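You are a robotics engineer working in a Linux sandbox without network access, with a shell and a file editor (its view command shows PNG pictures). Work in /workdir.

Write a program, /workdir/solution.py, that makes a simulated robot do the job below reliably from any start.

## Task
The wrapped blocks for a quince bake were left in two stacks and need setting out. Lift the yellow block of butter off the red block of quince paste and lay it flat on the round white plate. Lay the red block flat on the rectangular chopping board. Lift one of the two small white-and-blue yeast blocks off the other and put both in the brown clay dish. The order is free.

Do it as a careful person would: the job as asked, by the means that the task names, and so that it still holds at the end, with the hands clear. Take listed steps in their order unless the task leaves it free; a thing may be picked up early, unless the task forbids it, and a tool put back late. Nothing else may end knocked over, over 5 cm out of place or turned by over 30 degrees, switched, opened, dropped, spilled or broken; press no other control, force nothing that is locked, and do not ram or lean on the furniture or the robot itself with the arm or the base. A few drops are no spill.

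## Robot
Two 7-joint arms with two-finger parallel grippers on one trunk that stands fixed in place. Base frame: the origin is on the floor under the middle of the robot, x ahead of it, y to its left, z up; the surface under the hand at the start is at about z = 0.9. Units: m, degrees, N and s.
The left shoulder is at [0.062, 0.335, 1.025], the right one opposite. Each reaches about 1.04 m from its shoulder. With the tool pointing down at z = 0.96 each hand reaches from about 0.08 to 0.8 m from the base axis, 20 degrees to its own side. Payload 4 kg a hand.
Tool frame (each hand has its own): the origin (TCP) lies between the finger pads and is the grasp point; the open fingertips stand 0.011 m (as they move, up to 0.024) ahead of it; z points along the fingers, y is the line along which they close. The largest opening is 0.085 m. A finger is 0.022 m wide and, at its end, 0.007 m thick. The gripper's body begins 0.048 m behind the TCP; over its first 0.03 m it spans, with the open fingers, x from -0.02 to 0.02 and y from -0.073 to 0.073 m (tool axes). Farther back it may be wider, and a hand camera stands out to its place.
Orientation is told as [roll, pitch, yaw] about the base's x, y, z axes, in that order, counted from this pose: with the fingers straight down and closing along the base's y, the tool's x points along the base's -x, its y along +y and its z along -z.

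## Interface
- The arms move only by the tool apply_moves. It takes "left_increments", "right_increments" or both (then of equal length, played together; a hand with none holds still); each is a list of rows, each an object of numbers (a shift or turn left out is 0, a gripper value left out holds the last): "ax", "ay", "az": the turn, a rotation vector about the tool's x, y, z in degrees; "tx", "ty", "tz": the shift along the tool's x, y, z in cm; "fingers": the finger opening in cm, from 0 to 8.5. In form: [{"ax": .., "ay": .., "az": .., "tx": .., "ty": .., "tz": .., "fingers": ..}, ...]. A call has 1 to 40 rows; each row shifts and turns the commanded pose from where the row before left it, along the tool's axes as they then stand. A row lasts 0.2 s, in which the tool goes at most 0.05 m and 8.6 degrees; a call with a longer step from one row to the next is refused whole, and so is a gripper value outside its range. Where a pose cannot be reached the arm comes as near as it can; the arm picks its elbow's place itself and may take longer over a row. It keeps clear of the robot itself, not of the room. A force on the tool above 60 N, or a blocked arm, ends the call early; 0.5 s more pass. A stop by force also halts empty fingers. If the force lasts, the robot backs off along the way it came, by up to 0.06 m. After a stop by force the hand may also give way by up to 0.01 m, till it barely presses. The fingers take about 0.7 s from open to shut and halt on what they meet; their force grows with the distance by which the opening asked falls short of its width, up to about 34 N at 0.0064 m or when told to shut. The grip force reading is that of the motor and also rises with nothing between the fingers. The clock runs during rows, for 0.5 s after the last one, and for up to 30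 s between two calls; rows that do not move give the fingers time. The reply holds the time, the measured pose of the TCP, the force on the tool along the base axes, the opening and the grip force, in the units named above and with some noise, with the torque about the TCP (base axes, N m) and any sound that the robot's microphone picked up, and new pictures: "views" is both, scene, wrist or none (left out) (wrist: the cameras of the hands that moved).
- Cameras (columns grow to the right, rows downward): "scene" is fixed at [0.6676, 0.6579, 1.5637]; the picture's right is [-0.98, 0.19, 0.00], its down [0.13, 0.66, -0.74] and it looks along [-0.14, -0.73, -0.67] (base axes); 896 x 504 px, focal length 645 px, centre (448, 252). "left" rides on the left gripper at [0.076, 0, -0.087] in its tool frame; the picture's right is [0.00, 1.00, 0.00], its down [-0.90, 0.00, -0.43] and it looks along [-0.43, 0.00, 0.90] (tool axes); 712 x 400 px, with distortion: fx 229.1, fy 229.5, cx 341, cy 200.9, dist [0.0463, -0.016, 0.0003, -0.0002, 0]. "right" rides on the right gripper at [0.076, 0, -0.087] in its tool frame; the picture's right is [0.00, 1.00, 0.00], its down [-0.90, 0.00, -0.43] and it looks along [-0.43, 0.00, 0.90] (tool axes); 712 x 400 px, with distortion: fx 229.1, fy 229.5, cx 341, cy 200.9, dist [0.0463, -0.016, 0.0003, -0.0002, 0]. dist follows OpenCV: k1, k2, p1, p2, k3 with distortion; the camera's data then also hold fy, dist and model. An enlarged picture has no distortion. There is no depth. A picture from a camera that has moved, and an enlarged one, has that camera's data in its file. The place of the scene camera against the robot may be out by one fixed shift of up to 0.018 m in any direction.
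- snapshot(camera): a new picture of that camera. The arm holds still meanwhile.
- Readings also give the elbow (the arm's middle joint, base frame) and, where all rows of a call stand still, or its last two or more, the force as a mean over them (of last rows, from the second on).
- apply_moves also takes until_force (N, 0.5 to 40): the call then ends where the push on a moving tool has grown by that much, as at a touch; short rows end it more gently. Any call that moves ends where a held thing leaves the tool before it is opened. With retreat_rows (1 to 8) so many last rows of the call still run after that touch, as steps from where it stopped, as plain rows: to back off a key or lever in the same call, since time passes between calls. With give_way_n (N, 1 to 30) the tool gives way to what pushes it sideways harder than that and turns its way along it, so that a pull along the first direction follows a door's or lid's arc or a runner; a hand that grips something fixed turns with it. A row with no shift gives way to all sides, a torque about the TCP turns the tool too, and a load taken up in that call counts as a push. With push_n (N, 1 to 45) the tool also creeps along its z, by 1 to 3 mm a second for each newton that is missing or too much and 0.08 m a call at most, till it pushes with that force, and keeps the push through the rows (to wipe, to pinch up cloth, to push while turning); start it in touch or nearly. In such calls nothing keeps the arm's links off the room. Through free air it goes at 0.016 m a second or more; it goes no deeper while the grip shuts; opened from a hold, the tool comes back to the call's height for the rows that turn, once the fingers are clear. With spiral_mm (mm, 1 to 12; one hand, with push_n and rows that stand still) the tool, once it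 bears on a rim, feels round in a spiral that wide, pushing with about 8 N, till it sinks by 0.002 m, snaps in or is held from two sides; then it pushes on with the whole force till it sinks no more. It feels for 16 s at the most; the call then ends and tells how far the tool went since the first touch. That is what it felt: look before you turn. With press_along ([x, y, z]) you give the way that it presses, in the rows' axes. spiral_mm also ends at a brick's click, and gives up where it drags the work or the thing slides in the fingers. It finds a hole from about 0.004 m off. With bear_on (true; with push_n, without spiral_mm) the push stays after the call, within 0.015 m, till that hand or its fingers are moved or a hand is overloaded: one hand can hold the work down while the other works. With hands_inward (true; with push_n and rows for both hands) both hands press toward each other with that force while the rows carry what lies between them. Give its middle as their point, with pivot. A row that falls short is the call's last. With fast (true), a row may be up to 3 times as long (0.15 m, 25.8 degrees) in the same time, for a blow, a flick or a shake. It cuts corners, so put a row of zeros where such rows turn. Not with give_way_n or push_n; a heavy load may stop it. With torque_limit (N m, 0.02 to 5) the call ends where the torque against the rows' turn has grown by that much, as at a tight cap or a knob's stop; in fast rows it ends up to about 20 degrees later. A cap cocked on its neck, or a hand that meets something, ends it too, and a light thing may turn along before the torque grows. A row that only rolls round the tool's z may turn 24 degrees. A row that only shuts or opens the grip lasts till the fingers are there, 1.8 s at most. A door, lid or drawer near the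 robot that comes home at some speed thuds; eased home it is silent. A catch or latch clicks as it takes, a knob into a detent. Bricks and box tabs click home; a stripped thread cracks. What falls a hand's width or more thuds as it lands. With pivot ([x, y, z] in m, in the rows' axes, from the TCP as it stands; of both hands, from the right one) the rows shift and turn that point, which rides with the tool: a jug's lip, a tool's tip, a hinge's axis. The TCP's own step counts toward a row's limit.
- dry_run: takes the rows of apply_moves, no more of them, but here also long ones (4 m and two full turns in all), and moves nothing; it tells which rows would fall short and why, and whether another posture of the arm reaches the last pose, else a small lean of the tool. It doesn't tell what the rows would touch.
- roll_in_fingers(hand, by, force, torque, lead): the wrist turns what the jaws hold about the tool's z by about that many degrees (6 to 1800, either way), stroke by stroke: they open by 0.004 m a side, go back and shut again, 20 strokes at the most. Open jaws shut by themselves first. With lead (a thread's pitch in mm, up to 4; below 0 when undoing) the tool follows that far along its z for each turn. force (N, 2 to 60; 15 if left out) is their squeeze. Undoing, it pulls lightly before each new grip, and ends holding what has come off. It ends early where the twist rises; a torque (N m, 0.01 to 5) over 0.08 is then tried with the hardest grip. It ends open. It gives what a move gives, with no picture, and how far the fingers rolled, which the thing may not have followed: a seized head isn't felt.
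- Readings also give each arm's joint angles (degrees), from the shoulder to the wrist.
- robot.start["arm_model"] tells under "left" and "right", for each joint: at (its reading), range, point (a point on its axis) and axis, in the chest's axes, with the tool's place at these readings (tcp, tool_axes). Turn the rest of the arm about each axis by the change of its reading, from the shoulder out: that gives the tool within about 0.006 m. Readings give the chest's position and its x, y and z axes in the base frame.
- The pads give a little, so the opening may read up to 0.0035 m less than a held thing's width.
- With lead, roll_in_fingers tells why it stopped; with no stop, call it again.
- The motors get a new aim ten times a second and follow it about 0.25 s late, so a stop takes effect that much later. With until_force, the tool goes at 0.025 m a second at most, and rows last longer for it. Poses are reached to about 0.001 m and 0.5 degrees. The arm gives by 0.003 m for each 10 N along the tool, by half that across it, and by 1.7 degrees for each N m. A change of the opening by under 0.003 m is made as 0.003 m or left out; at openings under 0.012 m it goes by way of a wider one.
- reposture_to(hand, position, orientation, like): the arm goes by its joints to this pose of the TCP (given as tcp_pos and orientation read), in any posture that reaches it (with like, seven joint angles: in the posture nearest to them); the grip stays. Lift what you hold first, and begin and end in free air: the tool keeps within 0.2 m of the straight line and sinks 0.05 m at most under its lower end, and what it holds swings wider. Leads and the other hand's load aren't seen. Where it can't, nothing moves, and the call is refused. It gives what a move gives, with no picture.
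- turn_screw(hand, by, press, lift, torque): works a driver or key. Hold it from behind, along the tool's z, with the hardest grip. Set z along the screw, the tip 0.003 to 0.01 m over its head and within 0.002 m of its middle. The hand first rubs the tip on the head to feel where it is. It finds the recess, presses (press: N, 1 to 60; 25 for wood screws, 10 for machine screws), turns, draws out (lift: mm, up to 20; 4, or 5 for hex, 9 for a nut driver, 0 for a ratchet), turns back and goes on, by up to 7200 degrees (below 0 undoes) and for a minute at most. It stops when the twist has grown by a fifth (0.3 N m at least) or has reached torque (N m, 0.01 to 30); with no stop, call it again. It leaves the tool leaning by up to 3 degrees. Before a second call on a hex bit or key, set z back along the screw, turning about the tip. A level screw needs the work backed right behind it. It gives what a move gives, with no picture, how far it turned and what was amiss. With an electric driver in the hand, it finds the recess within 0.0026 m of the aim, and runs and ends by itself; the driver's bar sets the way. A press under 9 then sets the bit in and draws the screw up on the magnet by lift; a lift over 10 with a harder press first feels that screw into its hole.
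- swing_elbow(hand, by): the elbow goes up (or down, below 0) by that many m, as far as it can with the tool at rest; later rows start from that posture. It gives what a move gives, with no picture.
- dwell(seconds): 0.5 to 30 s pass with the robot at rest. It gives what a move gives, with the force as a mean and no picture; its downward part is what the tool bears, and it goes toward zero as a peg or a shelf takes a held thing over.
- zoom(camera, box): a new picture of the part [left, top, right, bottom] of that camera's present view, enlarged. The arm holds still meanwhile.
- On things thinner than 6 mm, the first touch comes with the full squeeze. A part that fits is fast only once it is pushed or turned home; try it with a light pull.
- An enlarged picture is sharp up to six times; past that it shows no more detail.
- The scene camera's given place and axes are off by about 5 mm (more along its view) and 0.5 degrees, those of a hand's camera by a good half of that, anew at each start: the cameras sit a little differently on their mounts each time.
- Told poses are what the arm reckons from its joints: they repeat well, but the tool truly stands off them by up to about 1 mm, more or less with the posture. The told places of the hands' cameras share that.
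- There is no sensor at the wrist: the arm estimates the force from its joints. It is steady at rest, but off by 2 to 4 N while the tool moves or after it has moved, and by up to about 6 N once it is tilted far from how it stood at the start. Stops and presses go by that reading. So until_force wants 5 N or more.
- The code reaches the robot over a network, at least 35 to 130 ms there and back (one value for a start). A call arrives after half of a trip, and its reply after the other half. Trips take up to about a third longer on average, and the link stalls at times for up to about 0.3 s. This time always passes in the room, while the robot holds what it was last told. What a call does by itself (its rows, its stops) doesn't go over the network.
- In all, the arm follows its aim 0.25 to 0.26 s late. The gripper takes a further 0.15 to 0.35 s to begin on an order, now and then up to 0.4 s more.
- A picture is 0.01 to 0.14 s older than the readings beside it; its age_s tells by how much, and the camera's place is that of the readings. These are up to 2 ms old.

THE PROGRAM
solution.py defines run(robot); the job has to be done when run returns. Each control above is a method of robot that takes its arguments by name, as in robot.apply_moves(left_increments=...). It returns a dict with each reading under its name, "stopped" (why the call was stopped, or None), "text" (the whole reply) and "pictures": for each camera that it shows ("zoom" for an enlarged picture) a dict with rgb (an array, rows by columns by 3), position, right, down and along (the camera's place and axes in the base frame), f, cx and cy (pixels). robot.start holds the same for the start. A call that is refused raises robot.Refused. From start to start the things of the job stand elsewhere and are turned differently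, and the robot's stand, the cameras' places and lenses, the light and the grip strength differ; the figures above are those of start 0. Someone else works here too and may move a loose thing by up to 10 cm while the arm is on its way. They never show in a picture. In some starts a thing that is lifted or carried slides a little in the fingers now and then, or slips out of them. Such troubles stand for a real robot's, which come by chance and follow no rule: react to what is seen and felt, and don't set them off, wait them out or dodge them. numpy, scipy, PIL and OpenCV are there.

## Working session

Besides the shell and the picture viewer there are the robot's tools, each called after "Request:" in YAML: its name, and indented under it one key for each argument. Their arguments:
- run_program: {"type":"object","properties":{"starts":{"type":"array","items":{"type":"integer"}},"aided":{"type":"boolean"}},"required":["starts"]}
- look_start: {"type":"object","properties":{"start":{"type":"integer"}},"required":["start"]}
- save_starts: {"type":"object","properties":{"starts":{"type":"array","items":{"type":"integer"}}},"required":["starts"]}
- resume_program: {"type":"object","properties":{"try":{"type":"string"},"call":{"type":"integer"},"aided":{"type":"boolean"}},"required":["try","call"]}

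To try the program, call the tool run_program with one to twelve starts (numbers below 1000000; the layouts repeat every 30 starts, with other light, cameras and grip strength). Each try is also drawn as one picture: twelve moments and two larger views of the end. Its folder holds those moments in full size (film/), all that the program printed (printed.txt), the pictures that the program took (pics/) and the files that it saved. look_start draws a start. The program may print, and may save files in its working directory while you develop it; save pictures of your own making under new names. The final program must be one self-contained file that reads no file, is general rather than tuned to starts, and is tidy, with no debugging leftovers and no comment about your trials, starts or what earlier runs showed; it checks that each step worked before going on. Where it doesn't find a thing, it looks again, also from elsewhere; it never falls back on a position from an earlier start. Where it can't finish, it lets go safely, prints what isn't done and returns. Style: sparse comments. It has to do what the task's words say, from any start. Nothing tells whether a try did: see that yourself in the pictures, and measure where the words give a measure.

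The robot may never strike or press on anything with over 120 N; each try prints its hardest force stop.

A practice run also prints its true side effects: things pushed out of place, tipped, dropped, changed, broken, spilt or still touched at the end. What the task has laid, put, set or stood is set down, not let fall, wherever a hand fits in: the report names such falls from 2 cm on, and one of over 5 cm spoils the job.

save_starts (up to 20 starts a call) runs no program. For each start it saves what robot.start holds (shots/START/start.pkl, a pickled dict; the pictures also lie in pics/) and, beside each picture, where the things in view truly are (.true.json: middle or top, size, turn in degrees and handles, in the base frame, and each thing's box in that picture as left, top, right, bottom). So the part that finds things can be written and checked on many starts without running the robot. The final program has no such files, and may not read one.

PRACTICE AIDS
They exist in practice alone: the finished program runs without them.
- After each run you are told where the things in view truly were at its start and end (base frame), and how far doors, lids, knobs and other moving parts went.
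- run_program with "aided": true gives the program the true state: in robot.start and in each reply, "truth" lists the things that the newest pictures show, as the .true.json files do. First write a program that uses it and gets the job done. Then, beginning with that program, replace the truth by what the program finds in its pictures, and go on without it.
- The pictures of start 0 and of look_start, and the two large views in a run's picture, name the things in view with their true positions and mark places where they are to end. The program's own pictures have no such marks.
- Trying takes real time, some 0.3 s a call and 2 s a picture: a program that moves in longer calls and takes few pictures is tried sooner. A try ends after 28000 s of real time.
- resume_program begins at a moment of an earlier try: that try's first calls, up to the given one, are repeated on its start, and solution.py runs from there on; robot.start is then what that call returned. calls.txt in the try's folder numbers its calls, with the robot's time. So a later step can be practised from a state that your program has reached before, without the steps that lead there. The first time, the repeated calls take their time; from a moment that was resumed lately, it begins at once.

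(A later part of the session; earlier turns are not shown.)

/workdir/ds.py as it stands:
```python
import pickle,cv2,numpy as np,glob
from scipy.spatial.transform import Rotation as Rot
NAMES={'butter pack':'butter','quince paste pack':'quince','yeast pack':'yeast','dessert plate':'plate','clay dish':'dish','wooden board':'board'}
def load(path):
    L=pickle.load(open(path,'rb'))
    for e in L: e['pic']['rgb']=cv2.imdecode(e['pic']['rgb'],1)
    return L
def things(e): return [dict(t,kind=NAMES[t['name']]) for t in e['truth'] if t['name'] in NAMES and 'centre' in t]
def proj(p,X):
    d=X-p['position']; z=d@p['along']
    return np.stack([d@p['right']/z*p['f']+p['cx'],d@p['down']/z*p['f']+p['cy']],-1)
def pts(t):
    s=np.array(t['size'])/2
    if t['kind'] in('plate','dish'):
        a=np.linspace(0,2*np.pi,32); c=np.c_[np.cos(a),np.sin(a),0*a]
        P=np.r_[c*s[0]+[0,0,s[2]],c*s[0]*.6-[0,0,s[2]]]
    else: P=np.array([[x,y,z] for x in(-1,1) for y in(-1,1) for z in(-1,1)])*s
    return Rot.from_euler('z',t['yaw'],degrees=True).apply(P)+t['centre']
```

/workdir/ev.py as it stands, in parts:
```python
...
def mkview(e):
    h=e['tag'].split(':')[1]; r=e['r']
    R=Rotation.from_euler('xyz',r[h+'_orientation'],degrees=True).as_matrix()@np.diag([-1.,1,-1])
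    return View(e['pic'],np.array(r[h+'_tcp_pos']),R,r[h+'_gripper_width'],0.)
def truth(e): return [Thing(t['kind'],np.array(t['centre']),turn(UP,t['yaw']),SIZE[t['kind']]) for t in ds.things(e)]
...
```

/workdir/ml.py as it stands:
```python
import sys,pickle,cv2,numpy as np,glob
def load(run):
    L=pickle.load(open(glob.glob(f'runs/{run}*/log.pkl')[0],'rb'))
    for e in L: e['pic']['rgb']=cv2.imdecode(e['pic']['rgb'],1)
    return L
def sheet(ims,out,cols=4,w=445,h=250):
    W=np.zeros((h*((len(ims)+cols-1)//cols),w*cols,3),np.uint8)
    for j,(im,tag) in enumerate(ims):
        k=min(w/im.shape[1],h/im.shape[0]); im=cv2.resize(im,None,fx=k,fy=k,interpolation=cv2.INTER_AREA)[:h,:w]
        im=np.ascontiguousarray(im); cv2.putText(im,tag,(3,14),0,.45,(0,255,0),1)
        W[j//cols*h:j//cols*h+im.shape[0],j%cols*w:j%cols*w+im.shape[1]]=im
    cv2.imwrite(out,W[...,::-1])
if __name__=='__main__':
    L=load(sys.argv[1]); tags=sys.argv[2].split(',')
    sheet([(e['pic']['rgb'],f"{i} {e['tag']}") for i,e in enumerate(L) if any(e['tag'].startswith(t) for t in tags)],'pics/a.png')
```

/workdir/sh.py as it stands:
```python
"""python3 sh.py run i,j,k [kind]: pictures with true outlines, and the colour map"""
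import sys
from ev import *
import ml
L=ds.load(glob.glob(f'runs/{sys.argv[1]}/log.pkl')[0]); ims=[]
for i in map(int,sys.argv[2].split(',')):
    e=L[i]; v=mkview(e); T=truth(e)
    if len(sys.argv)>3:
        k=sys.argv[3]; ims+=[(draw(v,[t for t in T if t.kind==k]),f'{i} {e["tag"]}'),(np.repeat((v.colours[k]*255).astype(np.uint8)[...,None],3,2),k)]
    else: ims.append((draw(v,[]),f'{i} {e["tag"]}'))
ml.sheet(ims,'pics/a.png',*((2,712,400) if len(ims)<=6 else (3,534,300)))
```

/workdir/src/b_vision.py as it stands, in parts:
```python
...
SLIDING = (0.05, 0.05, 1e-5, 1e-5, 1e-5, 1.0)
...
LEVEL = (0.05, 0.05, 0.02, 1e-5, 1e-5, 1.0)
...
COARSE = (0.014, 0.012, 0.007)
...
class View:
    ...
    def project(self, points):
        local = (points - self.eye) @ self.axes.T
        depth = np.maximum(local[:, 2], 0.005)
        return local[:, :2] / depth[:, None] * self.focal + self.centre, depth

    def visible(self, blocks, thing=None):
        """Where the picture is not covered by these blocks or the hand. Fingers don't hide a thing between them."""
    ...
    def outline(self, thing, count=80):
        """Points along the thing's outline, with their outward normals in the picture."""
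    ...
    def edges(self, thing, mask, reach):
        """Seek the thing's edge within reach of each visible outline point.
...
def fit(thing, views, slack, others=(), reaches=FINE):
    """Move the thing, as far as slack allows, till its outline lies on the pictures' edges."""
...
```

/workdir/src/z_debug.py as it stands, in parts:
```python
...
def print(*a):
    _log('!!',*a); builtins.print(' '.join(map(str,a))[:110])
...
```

Request:
run_program:
  starts: [0,11,5,12]
  aided: true

```text
start 0: the program ran to its end; ended at 246 s after 173 calls; force stops 0; side effects: none; picture: runs/009_start0/film.png
truly, at the start (base frame, m): butter pack middle [0.58, 0.09, 0.97], turned -90.0 degrees; dessert plate top [0.574, 0.252, 0.904], turned 0.0 degrees; quince paste pack middle [0.58, 0.09, 0.925], turned 0.0 degrees; wooden board middle [0.81, 0.09, 0.909], turned -90.0 degrees; yeast pack middle [0.58, -0.07, 0.952], turned -90.0 degrees; clay dish top [0.751, -0.191, 0.906], turned 156.0 degrees; yeast pack middle [0.58, -0.07, 0.917], turned -90.0 degrees; dessert plate middle [0.574, 0.252, 0.91], turned 0.0 degrees; clay dish middle [0.751, -0.191, 0.921], turned 156.0 degrees
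truly, at the end (base frame, m): butter pack middle [0.575, 0.252, 0.929], turned -15.0 degrees; dessert plate top [0.574, 0.252, 0.904], turned 0.0 degrees; quince paste pack middle [0.81, 0.091, 0.943], turned 0.0 degrees; wooden board middle [0.81, 0.09, 0.909], turned -90.0 degrees; yeast pack middle [0.772, -0.192, 0.923], turned -90.0 degrees; clay dish top [0.751, -0.191, 0.906], turned 156.0 degrees; yeast pack middle [0.724, -0.193, 0.923], turned -90.0 degrees
truly, parts that move: wide top drawer slides from 0 (shut) to 400 (open) mm: 0 at the start, 0 to 0 on the way, 0 at the end; soap pump slides from 0 (shut) to 18 (open) mm: -0 at the start, -0 to -0 on the way, -0 at the end; wide middle drawer slides from 0 (shut) to 400 (open) mm: 0 at the start, 0 to 0 on the way, 0 at the end; water filter lever turns from 0 (shut) to 80 (open) degrees: 0 at the start, 0 to 0 on the way, 0 at the end; tap temperature collar turns from 0 (shut) to 60 (open) degrees: 0 at the start, 0 to 0 on the way, 0 at the end; tap lever turns from 0 (shut) to 28 (open) degrees: -0 at the start, -0 to -0 on the way, -0 at the end
first yeast: the dish is not to be seen
first yeast: the dish is not to be seen
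All four blocks are set out.

start 11: the program ran to its end; ended at 142 s after 110 calls; force stops 0; side effects: none; picture: runs/009_start11/film.png
truly, at the start (base frame, m): butter pack middle [0.45, 0.057, 0.97], turned -90.0 degrees; dessert plate top [0.47, 0.392, 0.904], turned -143.0 degrees; quince paste pack middle [0.45, 0.057, 0.925], turned 0.0 degrees; wooden board middle [0.68, 0.057, 0.909], turned -90.0 degrees; yeast pack middle [0.45, -0.103, 0.952], turned -90.0 degrees; clay dish top [0.468, -0.286, 0.906], turned 169.0 degrees; yeast pack middle [0.45, -0.103, 0.917], turned -90.0 degrees; clay dish middle [0.468, -0.286, 0.921], turned 169.0 degrees; soap pump middle [0.804, -0.183, 1.054], slid to -0.0 (shut 0.0, open 0.018); dessert plate middle [0.47, 0.392, 0.91], turned -143.0 degrees; soap dispenser middle [0.814, -0.179, 0.961], turned -70.0 degrees; oil cruet middle [0.815, -0.287, 0.977], turned -90.0 degrees
truly, at the end (base frame, m): butter pack middle [0.469, 0.392, 0.929], turned 30.0 degrees; dessert plate top [0.47, 0.392, 0.904], turned -143.0 degrees; quince paste pack middle [0.682, 0.056, 0.943], turned 0.0 degrees; wooden board middle [0.68, 0.057, 0.909], turned -90.0 degrees; yeast pack middle [0.49, -0.293, 0.923], turned -100.0 degrees; clay dish top [0.468, -0.286, 0.906], turned 169.0 degrees; yeast pack middle [0.445, -0.285, 0.923], turned -100.0 degrees; dessert plate middle [0.47, 0.392, 0.91], turned -143.0 degrees; clay dish middle [0.468, -0.286, 0.921], turned 169.0 degrees
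truly, parts that move: soap pump slides from 0 (shut) to 18 (open) mm: -0 at the start, -0 to -0 on the way, -0 at the end; wide top drawer slides from 0 (shut) to 400 (open) mm: 0 at the start, 0 to 0 on the way, 0 at the end; wide middle drawer slides from 0 (shut) to 400 (open) mm: 0 at the start, 0 to 0 on the way, 0 at the end; water filter lever turns from 0 (shut) to 80 (open) degrees: 0 at the start, 0 to 0 on the way, 0 at the end; tap lever turns from 0 (shut) to 28 (open) degrees: -0 at the start, -0 to -0 on the way, -0 at the end; tap temperature collar turns from 0 (shut) to 60 (open) degrees: 0 at the start, 0 to 0 on the way, 0 at the end
All four blocks are set out.

start 5: the program ran to its end; ended at 143 s after 108 calls; force stops 0; side effects: none; picture: runs/009_start5/film.png
truly, at the start (base frame, m): butter pack middle [0.5, 0.107, 0.97], turned -90.0 degrees; dessert plate top [0.661, 0.397, 0.904], turned 135.0 degrees; quince paste pack middle [0.5, 0.107, 0.925], turned 0.0 degrees; wooden board middle [0.73, 0.107, 0.909], turned -90.0 degrees; yeast pack middle [0.5, -0.053, 0.952], turned -90.0 degrees; clay dish top [0.46, -0.238, 0.906], turned 79.0 degrees; yeast pack middle [0.5, -0.053, 0.917], turned -90.0 degrees; clay dish middle [0.46, -0.238, 0.921], turned 79.0 degrees; dessert plate middle [0.661, 0.397, 0.91], turned 135.0 degrees
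truly, at the end (base frame, m): butter pack middle [0.662, 0.398, 0.928], turned 0.0 degrees; dessert plate top [0.661, 0.397, 0.904], turned 135.0 degrees; quince paste pack middle [0.729, 0.108, 0.943], turned -1.0 degrees; wooden board middle [0.73, 0.107, 0.909], turned -90.0 degrees; yeast pack middle [0.482, -0.242, 0.923], turned -100.0 degrees; clay dish top [0.46, -0.238, 0.906], turned 79.0 degrees; yeast pack middle [0.434, -0.234, 0.923], turned -100.0 degrees; clay dish middle [0.46, -0.238, 0.921], turned 79.0 degrees
truly, parts that move: wide top drawer slides from 0 (shut) to 400 (open) mm: 0 at the start, 0 to 0 on the way, 0 at the end; soap pump slides from 0 (shut) to 18 (open) mm: -0 at the start, -0 to -0 on the way, -0 at the end; wide middle drawer slides from 0 (shut) to 400 (open) mm: 0 at the start, 0 to 0 on the way, 0 at the end
All four blocks are set out.

start 12: the program ran to its end; ended at 386 s after 263 calls; force stops 0; side effects: none; picture: runs/009_start12/film.png
truly, at the start (base frame, m): butter pack middle [0.608, -0.01, 0.97], turned -90.0 degrees; dessert plate top [0.624, 0.318, 0.904], turned 129.0 degrees; quince paste pack middle [0.608, -0.01, 0.925], turned 0.0 degrees; wooden board middle [0.838, -0.01, 0.909], turned -90.0 degrees; yeast pack middle [0.608, -0.17, 0.952], turned -90.0 degrees; clay dish top [0.782, -0.27, 0.906], turned -73.0 degrees; yeast pack middle [0.608, -0.17, 0.917], turned -90.0 degrees; dessert plate middle [0.624, 0.318, 0.91], turned 129.0 degrees
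truly, at the end (base frame, m): butter pack middle [0.623, 0.317, 0.929], turned -15.0 degrees; dessert plate top [0.624, 0.318, 0.904], turned 129.0 degrees; quince paste pack middle [0.838, -0.011, 0.943], turned 0.0 degrees; wooden board middle [0.838, -0.01, 0.909], turned -90.0 degrees; yeast pack middle [0.803, -0.268, 0.923], turned -79.0 degrees; clay dish top [0.782, -0.27, 0.906], turned -73.0 degrees; yeast pack middle [0.756, -0.275, 0.923], turned -80.0 degrees
truly, parts that move: wide top drawer slides from 0 (shut) to 400 (open) mm: 0 at the start, 0 to 0 on the way, 0 at the end; soap pump slides from 0 (shut) to 18 (open) mm: -0 at the start, -0 to -0 on the way, -0 at the end; wide middle drawer slides from 0 (shut) to 400 (open) mm: 0 at the start, 0 to 0 on the way, 0 at the end
butter: the butter is not to be seen
butter: the butter is not to be seen
quince: the quince is not to be seen
quince: the quince is not to be seen
second yeast: the second yeast is not where it was
All four blocks are set out.
```

```bash
cd /workdir && lg(){ grep -v "cpu\|   mv " runs/$1/log.txt | cut -c1-150; }; lg 009_start0 | sed -n '/set_out \[.first/,$p' | head -30; echo; lg 009_start12 | sed -n '/survey butter/,$p' | head -60; grep -h "in-hand" -A4 runs/009*/log.txt | grep "in-hand\|check_load" | paste - - | cut -c1-170
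```

```text
>> set_out ['first yeast']
   pic 20 ['leads'] [67, 21, 566, 302]
     cand dish [0.3617 0.0929 0.92  ] up2 tilt0 yaw9 m0.21 | err [-389.3  283.9   -1. ] true yaw156 tilt0
   pic 21 ['leads'] [99, 14, 598, 294]
     cand dish [ 0.7456 -0.1932  0.92  ] up2 tilt0 yaw19 m0.60 | err [-5.4 -2.2 -1. ] true yaw156 tilt0
     cand dish [ 0.8196 -0.1212  0.92  ] up2 tilt0 yaw13 m0.05 | err [68.6 69.8 -1. ] true yaw156 tilt0
   pic 22 ['locate'] [86, 0, 688, 337]
   pic 23 ['locate'] [40, 14, 645, 354]
     cand dish [ 0.7473 -0.1926  0.92  ] up2 tilt0 yaw1 m0.69 | err [-3.7 -1.6 -1. ] true yaw156 tilt0
   pic 24 ['leads'] [93, 13, 594, 295]
   pic 25 ['leads'] [72, 18, 570, 298]
     cand dish [ 0.7487 -0.1888  0.92  ] up2 tilt0 yaw-2 m0.56 | err [-2.3  2.2 -1. ] true yaw156 tilt0
     cand dish [ 0.8255 -0.2508  0.92  ] up2 tilt0 yaw-11 m0.06 | err [ 74.5 -59.8  -1. ] true yaw156 tilt0
   pic 26 ['locate'] [88, 0, 688, 337]
   pic 27 ['locate'] [39, 14, 643, 353]
     cand dish [ 0.7473 -0.1926  0.92  ] up2 tilt0 yaw-0 m0.69 | err [-3.7 -1.6 -1. ] true yaw156 tilt0
!! first yeast: the dish is not to be seen
   pic 28 ['leads'] [67, 20, 565, 300]
     cand dish [0.3618 0.093  0.92  ] up2 tilt0 yaw10 m0.22 | err [-389.2  284.    -1. ] true yaw156 tilt0
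   pic 29 ['leads'] [97, 12, 599, 294]
     cand dish [ 0.7455 -0.1932  0.92  ] up2 tilt0 yaw-4 m0.60 | err [-5.5 -2.2 -1. ] true yaw156 tilt0
     cand dish [ 0.8194 -0.1214  0.92  ] up2 tilt0 yaw15 m0.08 | err [68.4 69.6 -1. ] true yaw156 tilt0
   pic 30 ['locate'] [88, 0, 696, 341]
   pic 31 ['locate'] [38, 14, 642, 354]
     cand dish [ 0.7475 -0.1925  0.92  ] up2 tilt0 yaw-3 m0.68 | err [-3.5 -1.5 -1. ] true yaw156 tilt0
   pic 32 ['leads'] [92, 14, 591, 294]
   pic 33 ['leads'] [71, 17, 572, 299]
     cand dish [ 0.7488 -0.1889  0.92  ] up2 tilt0 yaw-2 m0.57 | err [-2.2  2.1 -1. ] true yaw156 tilt0
     cand dish [ 0.8247 -0.2434  0.92  ] up2 tilt0 yaw23 m0.06 | err [ 73.7 -52.4  -1. ] true yaw156 tilt0
   pic 34 ['locate'] [87, 0, 688, 337]

  survey butter butter [ 0.6075 -0.0109  0.97  ] up2 tilt0 yaw90 m0.66 | err [-0.5 -0.9  0. ] true yaw-90 tilt0
  survey quince quince [5.974e-01 7.000e-04 9.430e-01] up2 tilt0 yaw-1 m0.72 | err [-10.6  10.7  18. ] true yaw0 tilt0
  survey second yeast yeast [ 0.6102 -0.1743  0.9205] up2 tilt0 yaw89 m0.99 | err [ 2.2 -4.3  3.5] true yaw-90 tilt0
  survey first yeast yeast [ 0.6102 -0.1743  0.9555] up2 tilt0 yaw89 m0.99 | err [ 2.2 -4.3  3.5] true yaw-90 tilt0
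  survey plate plate [0.6239 0.3139 0.9075] up2 tilt0 yaw0 m0.95
  survey board board [ 0.8438 -0.0139  0.9085] up2 tilt0 yaw90 m0.94 | err [ 5.8 -3.9 -0.5] true yaw-90 tilt0
  survey dish dish [ 0.7854 -0.2742  0.92  ] up2 tilt0 yaw13 m0.55
>> set_out ['butter']
   pic 2 ['locate'] [194, 0, 580, 216]
   pic 3 ['locate'] [146, 73, 537, 292]
     cand butter [ 0.608  -0.0424  0.9361] up0 tilt0 yaw-180 m0.69 | err [  0.  -32.4 -33.9] true yaw-90 tilt0
     cand butter [ 0.5886 -0.0429  0.955 ] up1 tilt0 yaw180 m0.51 | err [-19.4 -32.9 -15. ] true yaw-90 tilt0
     cand butter [ 0.5992 -0.0044  0.989 ] up1 tilt7 yaw89 m0.47 | err [-8.8  5.6 19. ] true yaw-90 tilt0
   pic 4 ['leads'] [117, 22, 614, 301]
     cand butter [ 0.6008 -0.0014  1.    ] up0 tilt0 yaw-91 m0.68 | err [-7.2  8.6 30. ] true yaw-90 tilt0
     cand butter [ 0.5984 -0.0453  0.935 ] up1 tilt0 yaw-0 m0.58 | err [ -9.6 -35.3 -35. ] true yaw-90 tilt0
     cand butter [ 0.6066 -0.024   0.98  ] up0 tilt0 yaw-90 m0.57 | err [ -1.4 -14.   10. ] true yaw-90 tilt0
   pic 5 ['locate'] [211, 0, 556, 193]
   pic 6 ['locate'] [168, 88, 512, 281]
     cand butter [0.5999 0.0022 0.979 ] up0 tilt0 yaw-90 m0.53 | err [-8.1 12.2  9. ] true yaw-90 tilt0
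     cand butter [ 0.589  -0.0439  0.9543] up1 tilt0 yaw180 m0.52 | err [-19.  -33.9 -15.7] true yaw-90 tilt0
     cand butter [ 0.6029 -0.0094  0.9816] up1 tilt17 yaw89 m0.47 | err [-5.1  0.6 11.6] true yaw-90 tilt0
   pic 7 ['leads'] [68, 23, 566, 303]
     cand butter [ 0.6054 -0.0131  0.98  ] up1 tilt0 yaw91 m0.54 | err [-2.6 -3.1 10. ] true yaw-90 tilt0
     cand butter [ 0.6054 -0.0131  0.98  ] up1 tilt0 yaw91 m0.53 | err [-2.6 -3.1 10. ] true yaw-90 tilt0
     cand butter [ 0.6054 -0.0131  0.98  ] up1 tilt0 yaw91 m0.53 | err [-2.6 -3.1 10. ] true yaw-90 tilt0
   pic 8 ['locate'] [197, 0, 572, 210]
   pic 9 ['locate'] [156, 81, 527, 289]
     cand butter [ 0.5887 -0.0434  0.9547] up1 tilt0 yaw-180 m0.52 | err [-19.3 -33.4 -15.3] true yaw-90 tilt0
     cand butter [ 0.6005 -0.0083  0.9858] up1 tilt13 yaw90 m0.47 | err [-7.5  1.7 15.8] true yaw-90 tilt0
     cand butter [ 0.6279 -0.0433  0.9547] up1 tilt0 yaw0 m0.43 | err [ 19.9 -33.3 -15.3] true yaw-90 tilt0
   pic 10 ['leads'] [97, 13, 599, 294]
     cand butter [0.6017 0.0407 0.935 ] up1 tilt0 yaw-0 m0.59 | err [ -6.3  50.7 -35. ] true yaw-90 tilt0
     cand butter [ 0.6026 -0.035   0.98  ] up1 tilt0 yaw98 m0.47 | err [ -5.4 -25.   10. ] true yaw-90 tilt0
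     cand butter [ 0.5951 -0.0577  1.    ] up0 tilt0 yaw-91 m0.43 | err [-12.9 -47.7  30. ] true yaw-90 tilt0
   pic 11 ['locate'] [205, 0, 580, 210]
   pic 12 ['locate'] [153, 79, 528, 289]
     cand butter [ 0.6276 -0.043   0.9539] up1 tilt0 yaw0 m0.43 | err [ 19.6 -33.  -16.1] true yaw-90 tilt0
     cand butter [ 0.5988 -0.0021  0.9727] up1 tilt0 yaw89 m0.38 | err [-9.2  7.9  2.7] true yaw-90 tilt0
     cand butter [0.6004 0.007  1.0014] up0 tilt0 yaw-89 m0.27 | err [-7.6 17.  31.4] true yaw-90 tilt0
   pic 13 ['locate'] [199, 0, 572, 209]
   pic 14 ['locate'] [155, 78, 526, 286]
     cand butter [ 0.5886 -0.0432  0.9548] up1 tilt0 yaw180 m0.52 | err [-19.4 -33.2 -15.2] true yaw-90 tilt0
     cand butter [ 0.6001 -0.0078  0.9918] up1 tilt0 yaw90 m0.42 | err [-7.9  2.2 21.8] true yaw-90 tilt0
     cand butter [ 0.628  -0.0435  0.9542] up1 tilt0 yaw0 m0.38 | err [ 20.  -33.5 -15.8] true yaw-90 tilt0
   pic 15 ['leads'] [93, 15, 592, 295]
     cand butter [0.5883 0.3525 0.98  ] up0 tilt0 yaw-94 m0.20 | err [-19.7 362.5  10. ] true yaw-90 tilt0
     cand butter [0.5962 0.3563 0.955 ] up0 tilt0 yaw-98 m0.18 | err [-11.8 366.3 -15. ] true yaw-90 tilt0
     cand butter [0.5765 0.3478 1.    ] up0 tilt0 yaw-39 m0.14 | err [-31.5 357.8  30. ] true yaw-90 tilt0
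   pic 16 ['leads'] [73, 19, 572, 299]
     cand butter [0.6181 0.0075 1.    ] up0 tilt0 yaw-89 m0.60 | err [10.1 17.5 30. ] true yaw-90 tilt0
     cand butter [ 0.6182 -0.0076  1.    ] up0 tilt0 yaw-89 m0.59 | err [10.2  2.4 30. ] true yaw-90 tilt0
     cand butter [ 0.6182 -0.0075  1.    ] up0 tilt0 yaw-89 m0.58 | err [10.2  2.5 30. ] true yaw-90 tilt0
   pic 17 ['locate'] [211, 1, 556, 195]
   pic 18 ['locate'] [169, 88, 512, 281]
     cand butter [ 0.6082 -0.0429  0.9363] up0 tilt0 yaw180 m0.68 | err [  0.2 -32.9 -33.7] true yaw-90 tilt0
     cand butter [ 0.5888 -0.0435  0.9548] up1 tilt0 yaw180 m0.54 | err [-19.2 -33.5 -15.2] true yaw-90 tilt0
     cand butter [0.6023 0.0038 0.9791] up0 tilt0 yaw-89 m0.52 | err [-5.7 13.8  9.1] true yaw-90 tilt0
!! butter: the butter is not to be seen
   pic 19 ['leads'] [68, 23, 566, 302]
   in-hand best 0.82 at [0. 6.] unslid 0.80	   check_load  butter [0.5712 0.2554 0.9699] up2 tilt0 yaw164 m0.91 | err [-1.8  1.4  4.9] true yaw-15 tilt2 trim 
   in-hand best 0.80 at [1. 6.] unslid 0.76	   check_load  butter [0.5727 0.2527 0.9328] up2 tilt0 yaw165 m0.91 | err [-2.3  0.7  4.8] true yaw-15 tilt1 trim 
   in-hand best 0.93 at [-1.  1.] unslid 0.93	   check_load  quince [0.8079 0.0917 0.9767] up2 tilt0 yaw-1 m0.98 | err [-2.1  0.7 -0.3] true yaw0 tilt0 trim 
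   in-hand best 0.92 at [0. 1.] unslid 0.92	   check_load  quince [0.8069 0.0911 0.9429] up2 tilt0 yaw-1 m0.98 | err [-3.1  0.1 -0.1] true yaw0 tilt0 trim 
   in-hand best 0.98 at [0. 1.] unslid 0.98	   check_load  yeast [ 0.7707 -0.1913  0.9933] up2 tilt0 yaw91 m0.85 | err [-2.3  0.7  2.3] true yaw-90 tilt1 trim 
   in-hand best 0.98 at [0. 1.] unslid 0.98	   check_load  yeast [ 0.7699 -0.1919  0.9265] up2 tilt0 yaw91 m0.85 | err [-2.1  0.1  2.5] true yaw-90 tilt1 trim 
   in-hand best 0.97 at [1. 0.] unslid 0.97	   check_load  yeast [ 0.7216 -0.1922  0.9933] up2 tilt0 yaw91 m0.97 | err [-3.4 -0.2  2.3] true yaw-90 tilt0 trim 
   in-hand best 0.98 at [0. 3.] unslid 0.98	   in-hand best 0.74 at [0. 0.] unslid 0.74
   check_load  butter [0.4652 0.3919 0.9717] up2 tilt0 yaw-150 m0.99 | err [ 0.2 -0.1 -0.3] true yaw30 tilt0 trim 	   in-hand best 0.74 at [-1.  0.] unslid 0.74
   check_load  butter [0.4693 0.3918 0.9284] up2 tilt0 yaw-150 m0.99 | err [0.3 0.8 0.4] true yaw30 tilt0 trim 	   in-hand best 0.85 at [-2.  8.] unslid 0.80
   check_load  quince [0.6771 0.0561 0.9661] up2 tilt0 yaw0 m0.97 | err [-2.9  1.1  0.1] true yaw0 tilt1 trim 	   in-hand best 0.85 at [-1.  7.] unslid 0.80
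   check_load  quince [0.6781 0.0569 0.9433] up2 tilt0 yaw1 m0.97 | err [-2.9  0.9  0.3] true yaw0 tilt0 trim 	   in-hand best 0.96 at [-2.  7.] unslid 0.94
   check_load  yeast [ 0.4891 -0.2937  0.9927] up2 tilt0 yaw81 m0.88 | err [0.1 0.3 2.7] true yaw-100 tilt4 trim 	   in-hand best 0.96 at [-2.  6.] unslid 0.95
   check_load  yeast [ 0.4901 -0.2926  0.9274] up2 tilt0 yaw81 m0.88 | err [0.1 0.4 2.4] true yaw-100 tilt3 trim 	   in-hand best 0.94 at [0. 0.] unslid 0.94
   check_load  yeast [ 0.4452 -0.2846  0.9931] up2 tilt0 yaw79 m1.00 | err [0.2 0.4 0.1] true yaw-100 tilt0 trim 	   in-hand best 0.98 at [0. 1.] unslid 0.98
   check_load  yeast [ 0.4448 -0.2847  0.9236] up2 tilt0 yaw79 m1.00 | err [-0.2  0.3 -0.4] true yaw-100 tilt0 trim 	   in-hand best 0.98 at [0. 0.] unslid 0.98
   check_load  yeast [ 0.8088 -0.2752  0.9919] up2 tilt0 yaw90 m0.84 | err [ 3.8  0.8 -1.1] true yaw-90 tilt0 trim 	   pic 66 ['check_load'] [0, 8, 697, 400]
   in-hand best 0.98 at [0. 0.] unslid 0.98	   check_load  yeast [ 0.8071 -0.2666  0.9927] up2 tilt0 yaw99 m0.84 | err [ 3.1  0.4 -0.3] true yaw-80 tilt0 trim 
   in-hand best 0.97 at [ 0. -1.] unslid 0.97	   check_load  yeast [ 0.8066 -0.2669  0.9237] up2 tilt0 yaw100 m0.84 | err [ 3.6  1.1 -0.3] true yaw-79 tilt0 trim 
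   in-hand best 0.96 at [-1.  3.] unslid 0.96	   check_load  yeast [ 0.7597 -0.2737  0.994 ] up2 tilt0 yaw101 m0.98 | err [ 2.7  1.3 -0. ] true yaw-80 tilt0 trim 
   in-hand best 0.97 at [0. 0.] unslid 0.97	   check_load  yeast [ 0.7589 -0.2746  0.9238] up2 tilt0 yaw100 m0.98 | err [ 2.9  0.4 -0.2] true yaw-80 tilt0 trim 
   in-hand best 0.87 at [-2.  2.] unslid 0.87	   check_load  butter [0.624  0.3127 0.9693] up2 tilt0 yaw165 m0.97 | err [ 2.  -1.3 -0.7] true yaw-15 tilt0 trim 
   in-hand best 0.88 at [-2.  2.] unslid 0.88	   check_load  butter [0.6247 0.316  0.9288] up2 tilt0 yaw165 m0.97 | err [ 1.7 -1.  -0.2] true yaw-15 tilt1 trim 
   in-hand best 0.94 at [ 0. -1.] unslid 0.94	   check_load  quince [ 0.8441 -0.0136  0.9769] up2 tilt0 yaw-0 m0.99 | err [ 3.1  1.4 -0.1] true yaw0 tilt0 trim 
   in-hand best 0.97 at [0. 1.] unslid 0.97	   check_load  quince [ 0.8409 -0.0112  0.9433] up2 tilt0 yaw-1 m0.99 | err [ 2.9 -0.2  0.3] true yaw0 tilt0 trim 
   in-hand best 0.85 at [2. 3.] unslid 0.85	   check_load  butter [0.6576 0.3982 0.9697] up2 tilt0 yaw180 m0.98 | err [-1.4 -0.8  1.7] true yaw0 tilt0 trim 
   in-hand best 0.86 at [2. 1.] unslid 0.86	   check_load  butter [0.6596 0.3974 0.93  ] up2 tilt0 yaw179 m0.98 | err [-2.4 -0.6  1. ] true yaw0 tilt0 trim 
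   in-hand best 0.88 at [-2.  7.] unslid 0.86	   check_load  quince [0.7251 0.1092 0.9759] up2 tilt0 yaw0 m0.94 | err [ 0.1 -0.8  5.9] true yaw0 tilt1 trim 
   in-hand best 0.86 at [-1.  6.] unslid 0.86	   check_load  quince [0.7285 0.1075 0.949 ] up2 tilt0 yaw-0 m0.94 | err [-0.5 -0.5  6. ] true yaw0 tilt0 trim 
   in-hand best 0.97 at [-1.  3.] unslid 0.96	   check_load  yeast [ 0.4811 -0.2422  0.9918] up2 tilt0 yaw80 m0.88 | err [-3.9 -1.2 -0.2] true yaw-100 tilt0 trim 
   in-hand best 0.96 at [-1.  2.] unslid 0.96	   check_load  yeast [ 0.4778 -0.2437  0.9237] up2 tilt0 yaw80 m0.88 | err [-4.2 -1.7 -0.3] true yaw-100 tilt0 trim 
   in-hand best 0.98 at [0. 0.] unslid 0.98	   check_load  yeast [ 0.4306 -0.2363  0.9924] up2 tilt0 yaw80 m0.99 | err [-4.4 -1.3 -0.6] true yaw-100 tilt0 trim 
   in-hand best 0.98 at [0. 0.] unslid 0.98	   check_load  yeast [ 0.4302 -0.2357  0.9235] up2 tilt0 yaw80 m0.99 | err [-3.8 -1.7 -0.5] true yaw-99 tilt0 trim 
```

```bash
cd /workdir && python3 sh.py 009_start12 2,3,4 butter
```

```text
(no output)
```

View /workdir/pics/a.png

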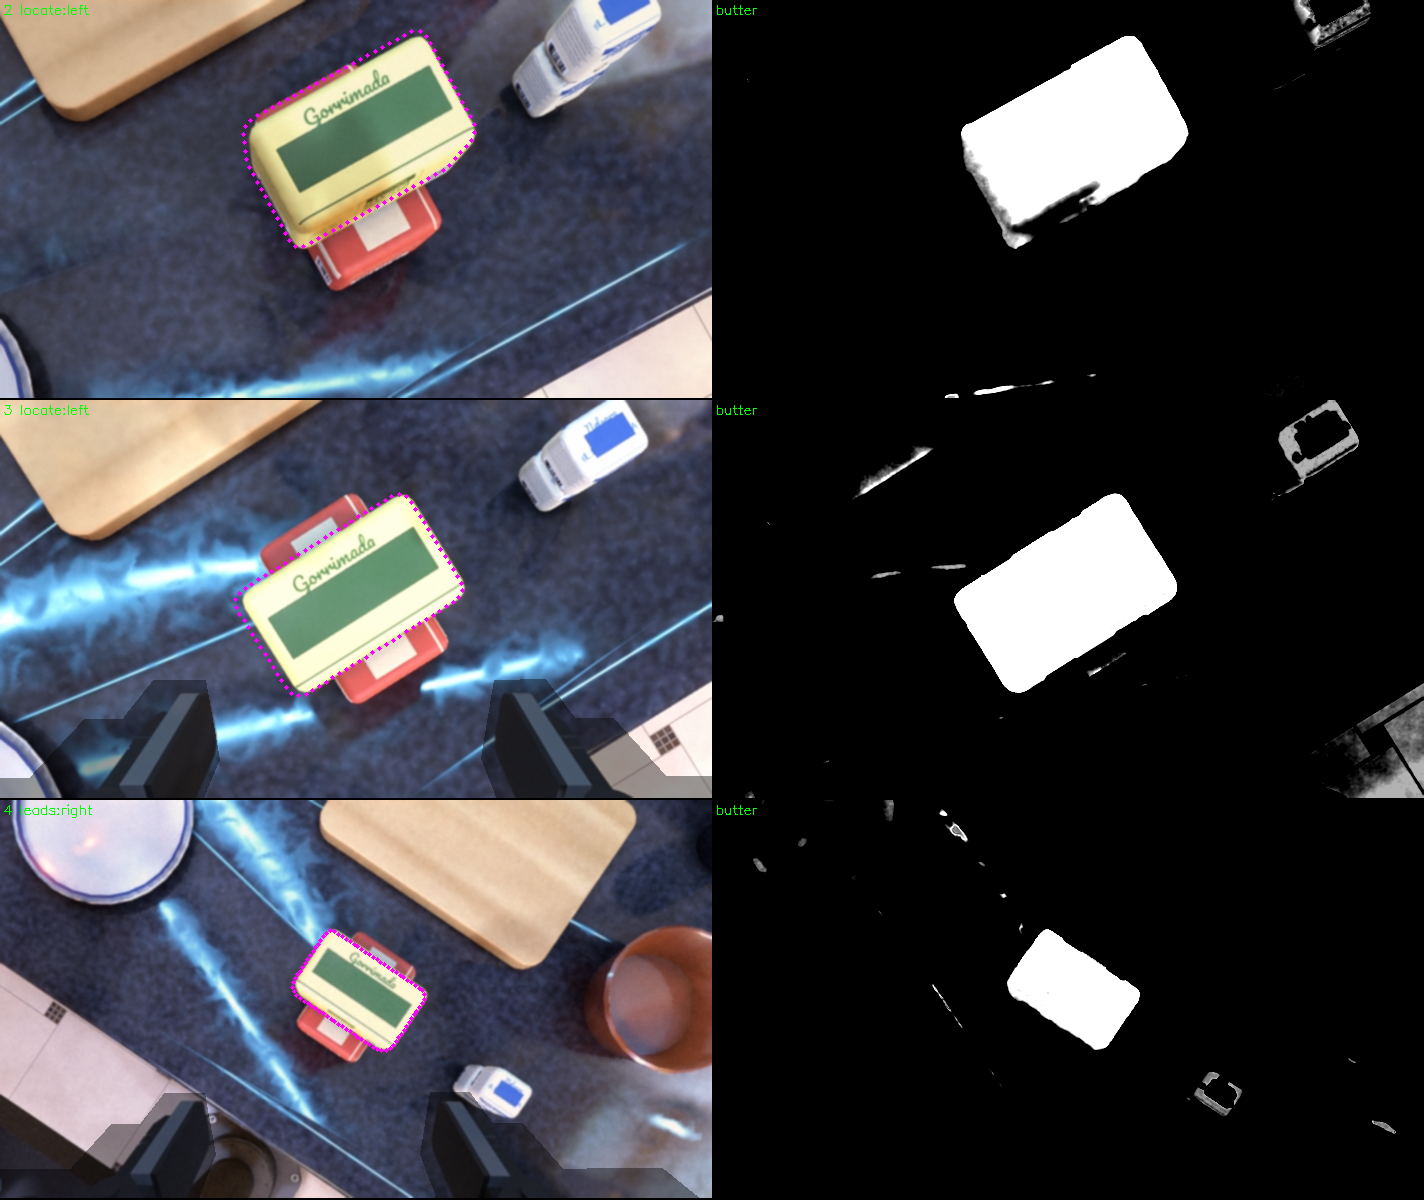

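```bash
cd /workdir && cat > /tmp/d.py <<'E'
import sys; sys.path.insert(0,'.')
from ev import *
import ml
ims=[]
for run,idx in (('009_start0',(21,22,23,25)),('009_start12',(1,)),('009_start5',(1,))):
  L=ds.load(f'runs/{run}/log.pkl')
  for i in idx:
    v=mkview(L[i]); t=[t for e in L for t in truth(e) if t.kind=='dish'][0]; t.pos[2]=.92
    f=fit(fit(t,[v],SLIDING,(),COARSE),[v],LEVEL); m=v.visible([])
    o,s,_,g=v.edges(f,m,.004); print(run,i,((f.pos-t.pos)*1000).round(1),round(f.match,2),'str',np.percentile(s,[10,50,90]).round(2),'off',(np.percentile(abs(o),[50,90])*1000).round(1),(g.mean()*1000).round(2))
    c=v.project(f.pos[None])[0][0].astype(int); im=(v.rgb*255).astype(np.uint8)
    for p in v.project(v.outline(f)[0])[0]: cv2.circle(im,(int(p[0]),int(p[1])),1,(255,0,255),-1)
    r=int(.09/g.mean()); im=np.pad(im,((200,200),(200,200),(0,0)))[c[1]+200-r:c[1]+200+r,c[0]+200-r:c[0]+200+r]
    ims.append((cv2.resize(im,(480,480)),f'{run} {i}'))
ml.sheet(ims,'pics/a.png',3,480,480)
E
python3 /tmp/d.py
```

```text
009_start0 21 [-4. -2. -6.] 0.62 str [0.   0.59 0.74] off [0.4 4. ] 1.02
009_start0 22 [-3.5 -1.6 -5.2] 0.71 str [0.19 0.6  0.77] off [0.4 4. ] 0.8
009_start0 23 [-3.8 -1.5 -4.5] 0.83 str [0.52 0.71 0.77] off [0.4 3.2] 0.78
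009_start0 25 [-2.2  1.6 -4.6] 0.56 str [0.   0.49 0.69] off [0.8 4. ] 1.01
009_start12 1 [ 9.5 -3.4 -7. ] 0.58 str [0.08 0.38 0.57] off [0.6 3.4] 1.68
009_start5 1 [-3.1 -1.9  3.3] 0.8 str [0.34 0.5  0.61] off [0.5 3.8] 1.4
```

View /workdir/pics/a.png

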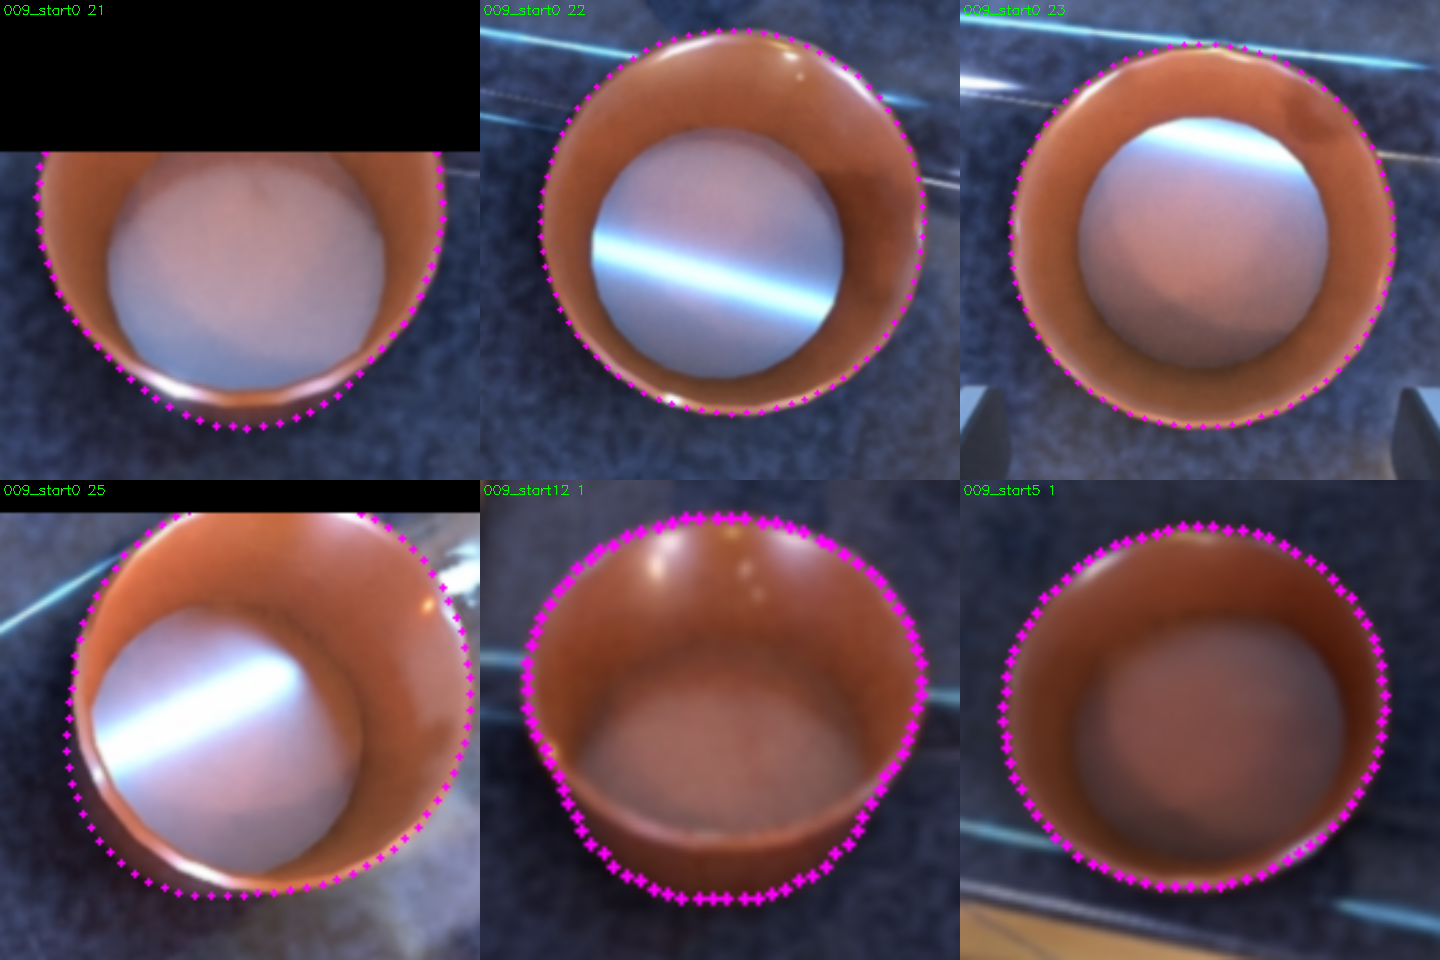

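```bash
cd /workdir && lg(){ grep -v "cpu\|   mv " runs/$1/log.txt | cut -c1-150; }; lg 009_start12 | grep -B12 -A10 "not where"; grep -h "seen_by " runs/009*/log.txt | cut -c1-140
```

```text
     cand yeast [ 0.8066 -0.2709  0.9198] up0 tilt0 yaw100 m0.70 | err [ 3.6 -2.9 -3.2] true yaw-79 tilt0
   refit True dish [ 0.7845 -0.2705  0.92  ] up2 tilt0 yaw17 m0.90 | err [ 2.5 -0.5 -1. ] true yaw-73 tilt0 trim 
   locate  yeast [ 0.8059 -0.2693  0.9225] up2 tilt7 yaw98 m0.87 | err [ 2.9 -1.3 -0.5] true yaw-79 tilt0 trim 
>> set_out ['second yeast']
   pic 70 ['locate'] [205, 22, 575, 230]
   pic 71 ['locate'] [155, 79, 525, 287]
     cand yeast [ 0.6109 -0.1704  0.9175] up2 tilt0 yaw90 m0.98 | err [ 2.9 -0.4  0.5] true yaw-90 tilt0
     cand yeast [ 0.6111 -0.1703  0.9166] up0 tilt14 yaw91 m0.82 | err [ 3.1 -0.3 -0.4] true yaw-90 tilt0
     cand yeast [ 0.611  -0.1703  0.9166] up0 tilt14 yaw91 m0.82 | err [ 3.  -0.3 -0.4] true yaw-90 tilt0
   locate  yeast [ 0.6109 -0.1704  0.9175] up2 tilt0 yaw90 m0.98 | err [ 2.9 -0.4  0.5] true yaw-90 tilt0 trim 
>> pick ['second yeast']
   pic 72 ['seen_by'] [123, 93, 560, 339]
!! second yeast: the second yeast is not where it was
   pic 73 ['locate'] [205, 22, 575, 229]
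   pic 74 ['locate'] [158, 80, 524, 287]
     cand yeast [ 0.6896 -0.187   0.9171] up2 tilt25 yaw5 m0.82 | err [ 2.6 -1.   0.1] true yaw-86 tilt0
     cand yeast [ 0.6896 -0.187   0.9172] up2 tilt24 yaw4 m0.82 | err [ 2.6 -1.   0.2] true yaw-86 tilt0
     cand yeast [ 0.6887 -0.1867  0.9185] up0 tilt13 yaw97 m0.77 | err [ 1.7 -0.7  1.5] true yaw-86 tilt0
   pic 75 ['locate'] [205, 20, 574, 227]
   pic 76 ['locate'] [158, 81, 525, 287]
     cand yeast [ 0.6899 -0.1868  0.9173] up2 tilt0 yaw94 m0.98 | err [ 2.9 -0.8  0.3] true yaw-86 tilt0
     cand yeast [ 0.6901 -0.1868  0.9163] up0 tilt13 yaw95 m0.82 | err [ 3.1 -0.8 -0.7] true yaw-86 tilt0
     cand yeast [ 0.69   -0.1868  0.9163] up0 tilt13 yaw95 m0.81 | err [ 3.  -0.8 -0.7] true yaw-86 tilt0
   seen_by  butter [0.5802 0.0929 0.97  ] up2 tilt0 yaw90 m0.92 | err [0.2 2.9 0. ] true yaw-90 tilt0 trim [np.float64(-2.5), 0.0]
   seen_by  butter [0.5801 0.0925 0.97  ] up2 tilt0 yaw90 m0.91 | err [0.1 2.5 0. ] true yaw-90 tilt0 trim [np.float64(-3.8), 0.0]
   seen_by  quince [0.5777 0.091  0.925 ] up2 tilt0 yaw0 m0.98 | err [-2.3  1.   0. ] true yaw0 tilt0 trim [np.float64(-2.8), 0.0]
   seen_by  quince [0.578 0.091 0.925] up2 tilt0 yaw-0 m0.98 | err [-2.  1.  0.] true yaw0 tilt0 trim [np.float64(-2.9), 0.0]
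   seen_by  yeast [ 0.5775 -0.0715  0.9525] up2 tilt0 yaw90 m0.99 | err [-2.5 -1.5  0.5] true yaw-90 tilt0 trim [np.float64(-2.9), np.float6
   seen_by  yeast [ 0.5775 -0.0709  0.9525] up2 tilt0 yaw91 m0.85 | err [-2.5 -0.9  0.5] true yaw-90 tilt0 trim [np.float64(-2.9), np.float6
   seen_by  yeast [ 0.5774 -0.0711  0.9175] up2 tilt0 yaw90 m0.98 | err [-2.6 -1.1  0.5] true yaw-90 tilt0 trim [np.float64(-2.9), np.float6
   seen_by  yeast [ 0.5772 -0.071   0.9175] up2 tilt0 yaw90 m0.97 | err [-2.8 -1.   0.5] true yaw-90 tilt0 trim [np.float64(-2.9), np.float6
   seen_by  butter [0.4483 0.0573 0.97  ] up2 tilt0 yaw90 m0.98 | err [-1.7  0.3  0. ] true yaw-90 tilt0 trim [np.float64(1.4), 0.0]
   seen_by  butter [0.4487 0.0569 0.97  ] up2 tilt0 yaw90 m0.99 | err [-1.3 -0.1  0. ] true yaw-90 tilt0 trim [np.float64(0.1), 0.0]
   seen_by  quince [0.4486 0.0569 0.925 ] up2 tilt0 yaw-0 m0.99 | err [-1.4 -0.1  0. ] true yaw0 tilt0 trim [np.float64(0.8), 0.0]
   seen_by  quince [0.4489 0.0568 0.925 ] up2 tilt0 yaw-0 m0.97 | err [-1.1 -0.2  0. ] true yaw0 tilt0 trim [np.float64(0.3), 0.0]
   seen_by  yeast [ 0.449  -0.1047  0.9525] up2 tilt0 yaw90 m1.00 | err [-1.  -1.7  0.5] true yaw-90 tilt0 trim [np.float64(0.3), np.float64
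   seen_by  yeast [ 0.45   -0.1043  0.9525] up2 tilt0 yaw90 m0.88 | err [-0.  -1.3  0.5] true yaw-90 tilt0 trim [np.float64(0.3), np.float64
   seen_by  yeast [ 0.4495 -0.1049  0.9175] up2 tilt0 yaw90 m1.00 | err [-0.5 -1.9  0.5] true yaw-90 tilt0 trim [np.float64(0.3), np.float64
   seen_by  yeast [ 0.4497 -0.1047  0.9175] up2 tilt0 yaw89 m1.00 | err [-0.3 -1.7  0.5] true yaw-90 tilt0 trim [np.float64(0.3), np.float64
   seen_by  yeast [ 0.611  -0.1702  0.9525] up2 tilt0 yaw90 m1.00 | err [ 3.  -0.2  0.5] true yaw-90 tilt0 trim [0.0, np.float64(-2.3)]
   seen_by  yeast [ 0.6114 -0.1701  0.9525] up2 tilt0 yaw89 m0.84 | err [ 3.4 -0.1  0.5] true yaw-90 tilt0 trim [0.0, np.float64(-1.6)]
   seen_by  yeast [ 0.6899 -0.1861  0.9175] up2 tilt0 yaw94 m1.00 | err [ 2.9 -0.1  0.5] true yaw-86 tilt0 trim [0.0, np.float64(-2.3)]
   seen_by  yeast [ 0.6898 -0.1861  0.9175] up2 tilt0 yaw94 m0.98 | err [ 2.8 -0.1  0.5] true yaw-86 tilt0 trim [0.0, np.float64(-2.5)]
   seen_by  butter [ 0.6072 -0.0129  0.97  ] up2 tilt0 yaw90 m0.98 | err [-0.8 -2.9  0. ] true yaw-90 tilt0 trim [np.float64(-4.7), np.float
   seen_by  butter [ 0.6077 -0.013   0.97  ] up2 tilt0 yaw90 m0.97 | err [-0.3 -3.   0. ] true yaw-90 tilt0 trim [np.float64(-5.8), np.float
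   seen_by  quince [ 0.6112 -0.0104  0.925 ] up2 tilt0 yaw-0 m0.99 | err [ 3.2 -0.4  0. ] true yaw0 tilt0 trim [np.float64(-5.8), np.float64
   seen_by  quince [ 0.6116 -0.0103  0.925 ] up2 tilt0 yaw-0 m0.99 | err [ 3.6 -0.3  0. ] true yaw0 tilt0 trim [np.float64(-5.8), np.float64
   seen_by  butter [0.5001 0.1091 0.97  ] up2 tilt0 yaw90 m0.98 | err [0.1 2.1 0. ] true yaw-90 tilt0 trim [np.float64(-0.2), 0.0]
   seen_by  butter [0.5006 0.1084 0.97  ] up2 tilt0 yaw89 m0.98 | err [0.6 1.4 0. ] true yaw-90 tilt0 trim [np.float64(-0.7), 0.0]
   seen_by  quince [0.4984 0.1063 0.925 ] up2 tilt0 yaw-0 m0.99 | err [-1.6 -0.7  0. ] true yaw0 tilt0 trim [np.float64(0.0), 0.0]
   seen_by  quince [0.4996 0.1066 0.925 ] up2 tilt0 yaw-0 m0.94 | err [-0.4 -0.4  0. ] true yaw0 tilt0 trim [np.float64(-1.0), 0.0]
   seen_by  yeast [ 0.4961 -0.0555  0.9525] up2 tilt0 yaw89 m0.99 | err [-3.9 -2.5  0.5] true yaw-90 tilt0 trim [np.float64(-1.0), np.float6
   seen_by  yeast [ 0.4963 -0.0561  0.9525] up2 tilt0 yaw90 m0.88 | err [-3.7 -3.1  0.5] true yaw-90 tilt0 trim [np.float64(-1.0), np.float6
   seen_by  yeast [ 0.4972 -0.0561  0.9175] up2 tilt0 yaw90 m1.00 | err [-2.8 -3.1  0.5] true yaw-90 tilt0 trim [np.float64(-1.0), np.float6
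   seen_by  yeast [ 0.4969 -0.0559  0.9175] up2 tilt0 yaw90 m0.99 | err [-3.1 -2.9  0.5] true yaw-90 tilt0 trim [np.float64(-1.0), np.float6
```

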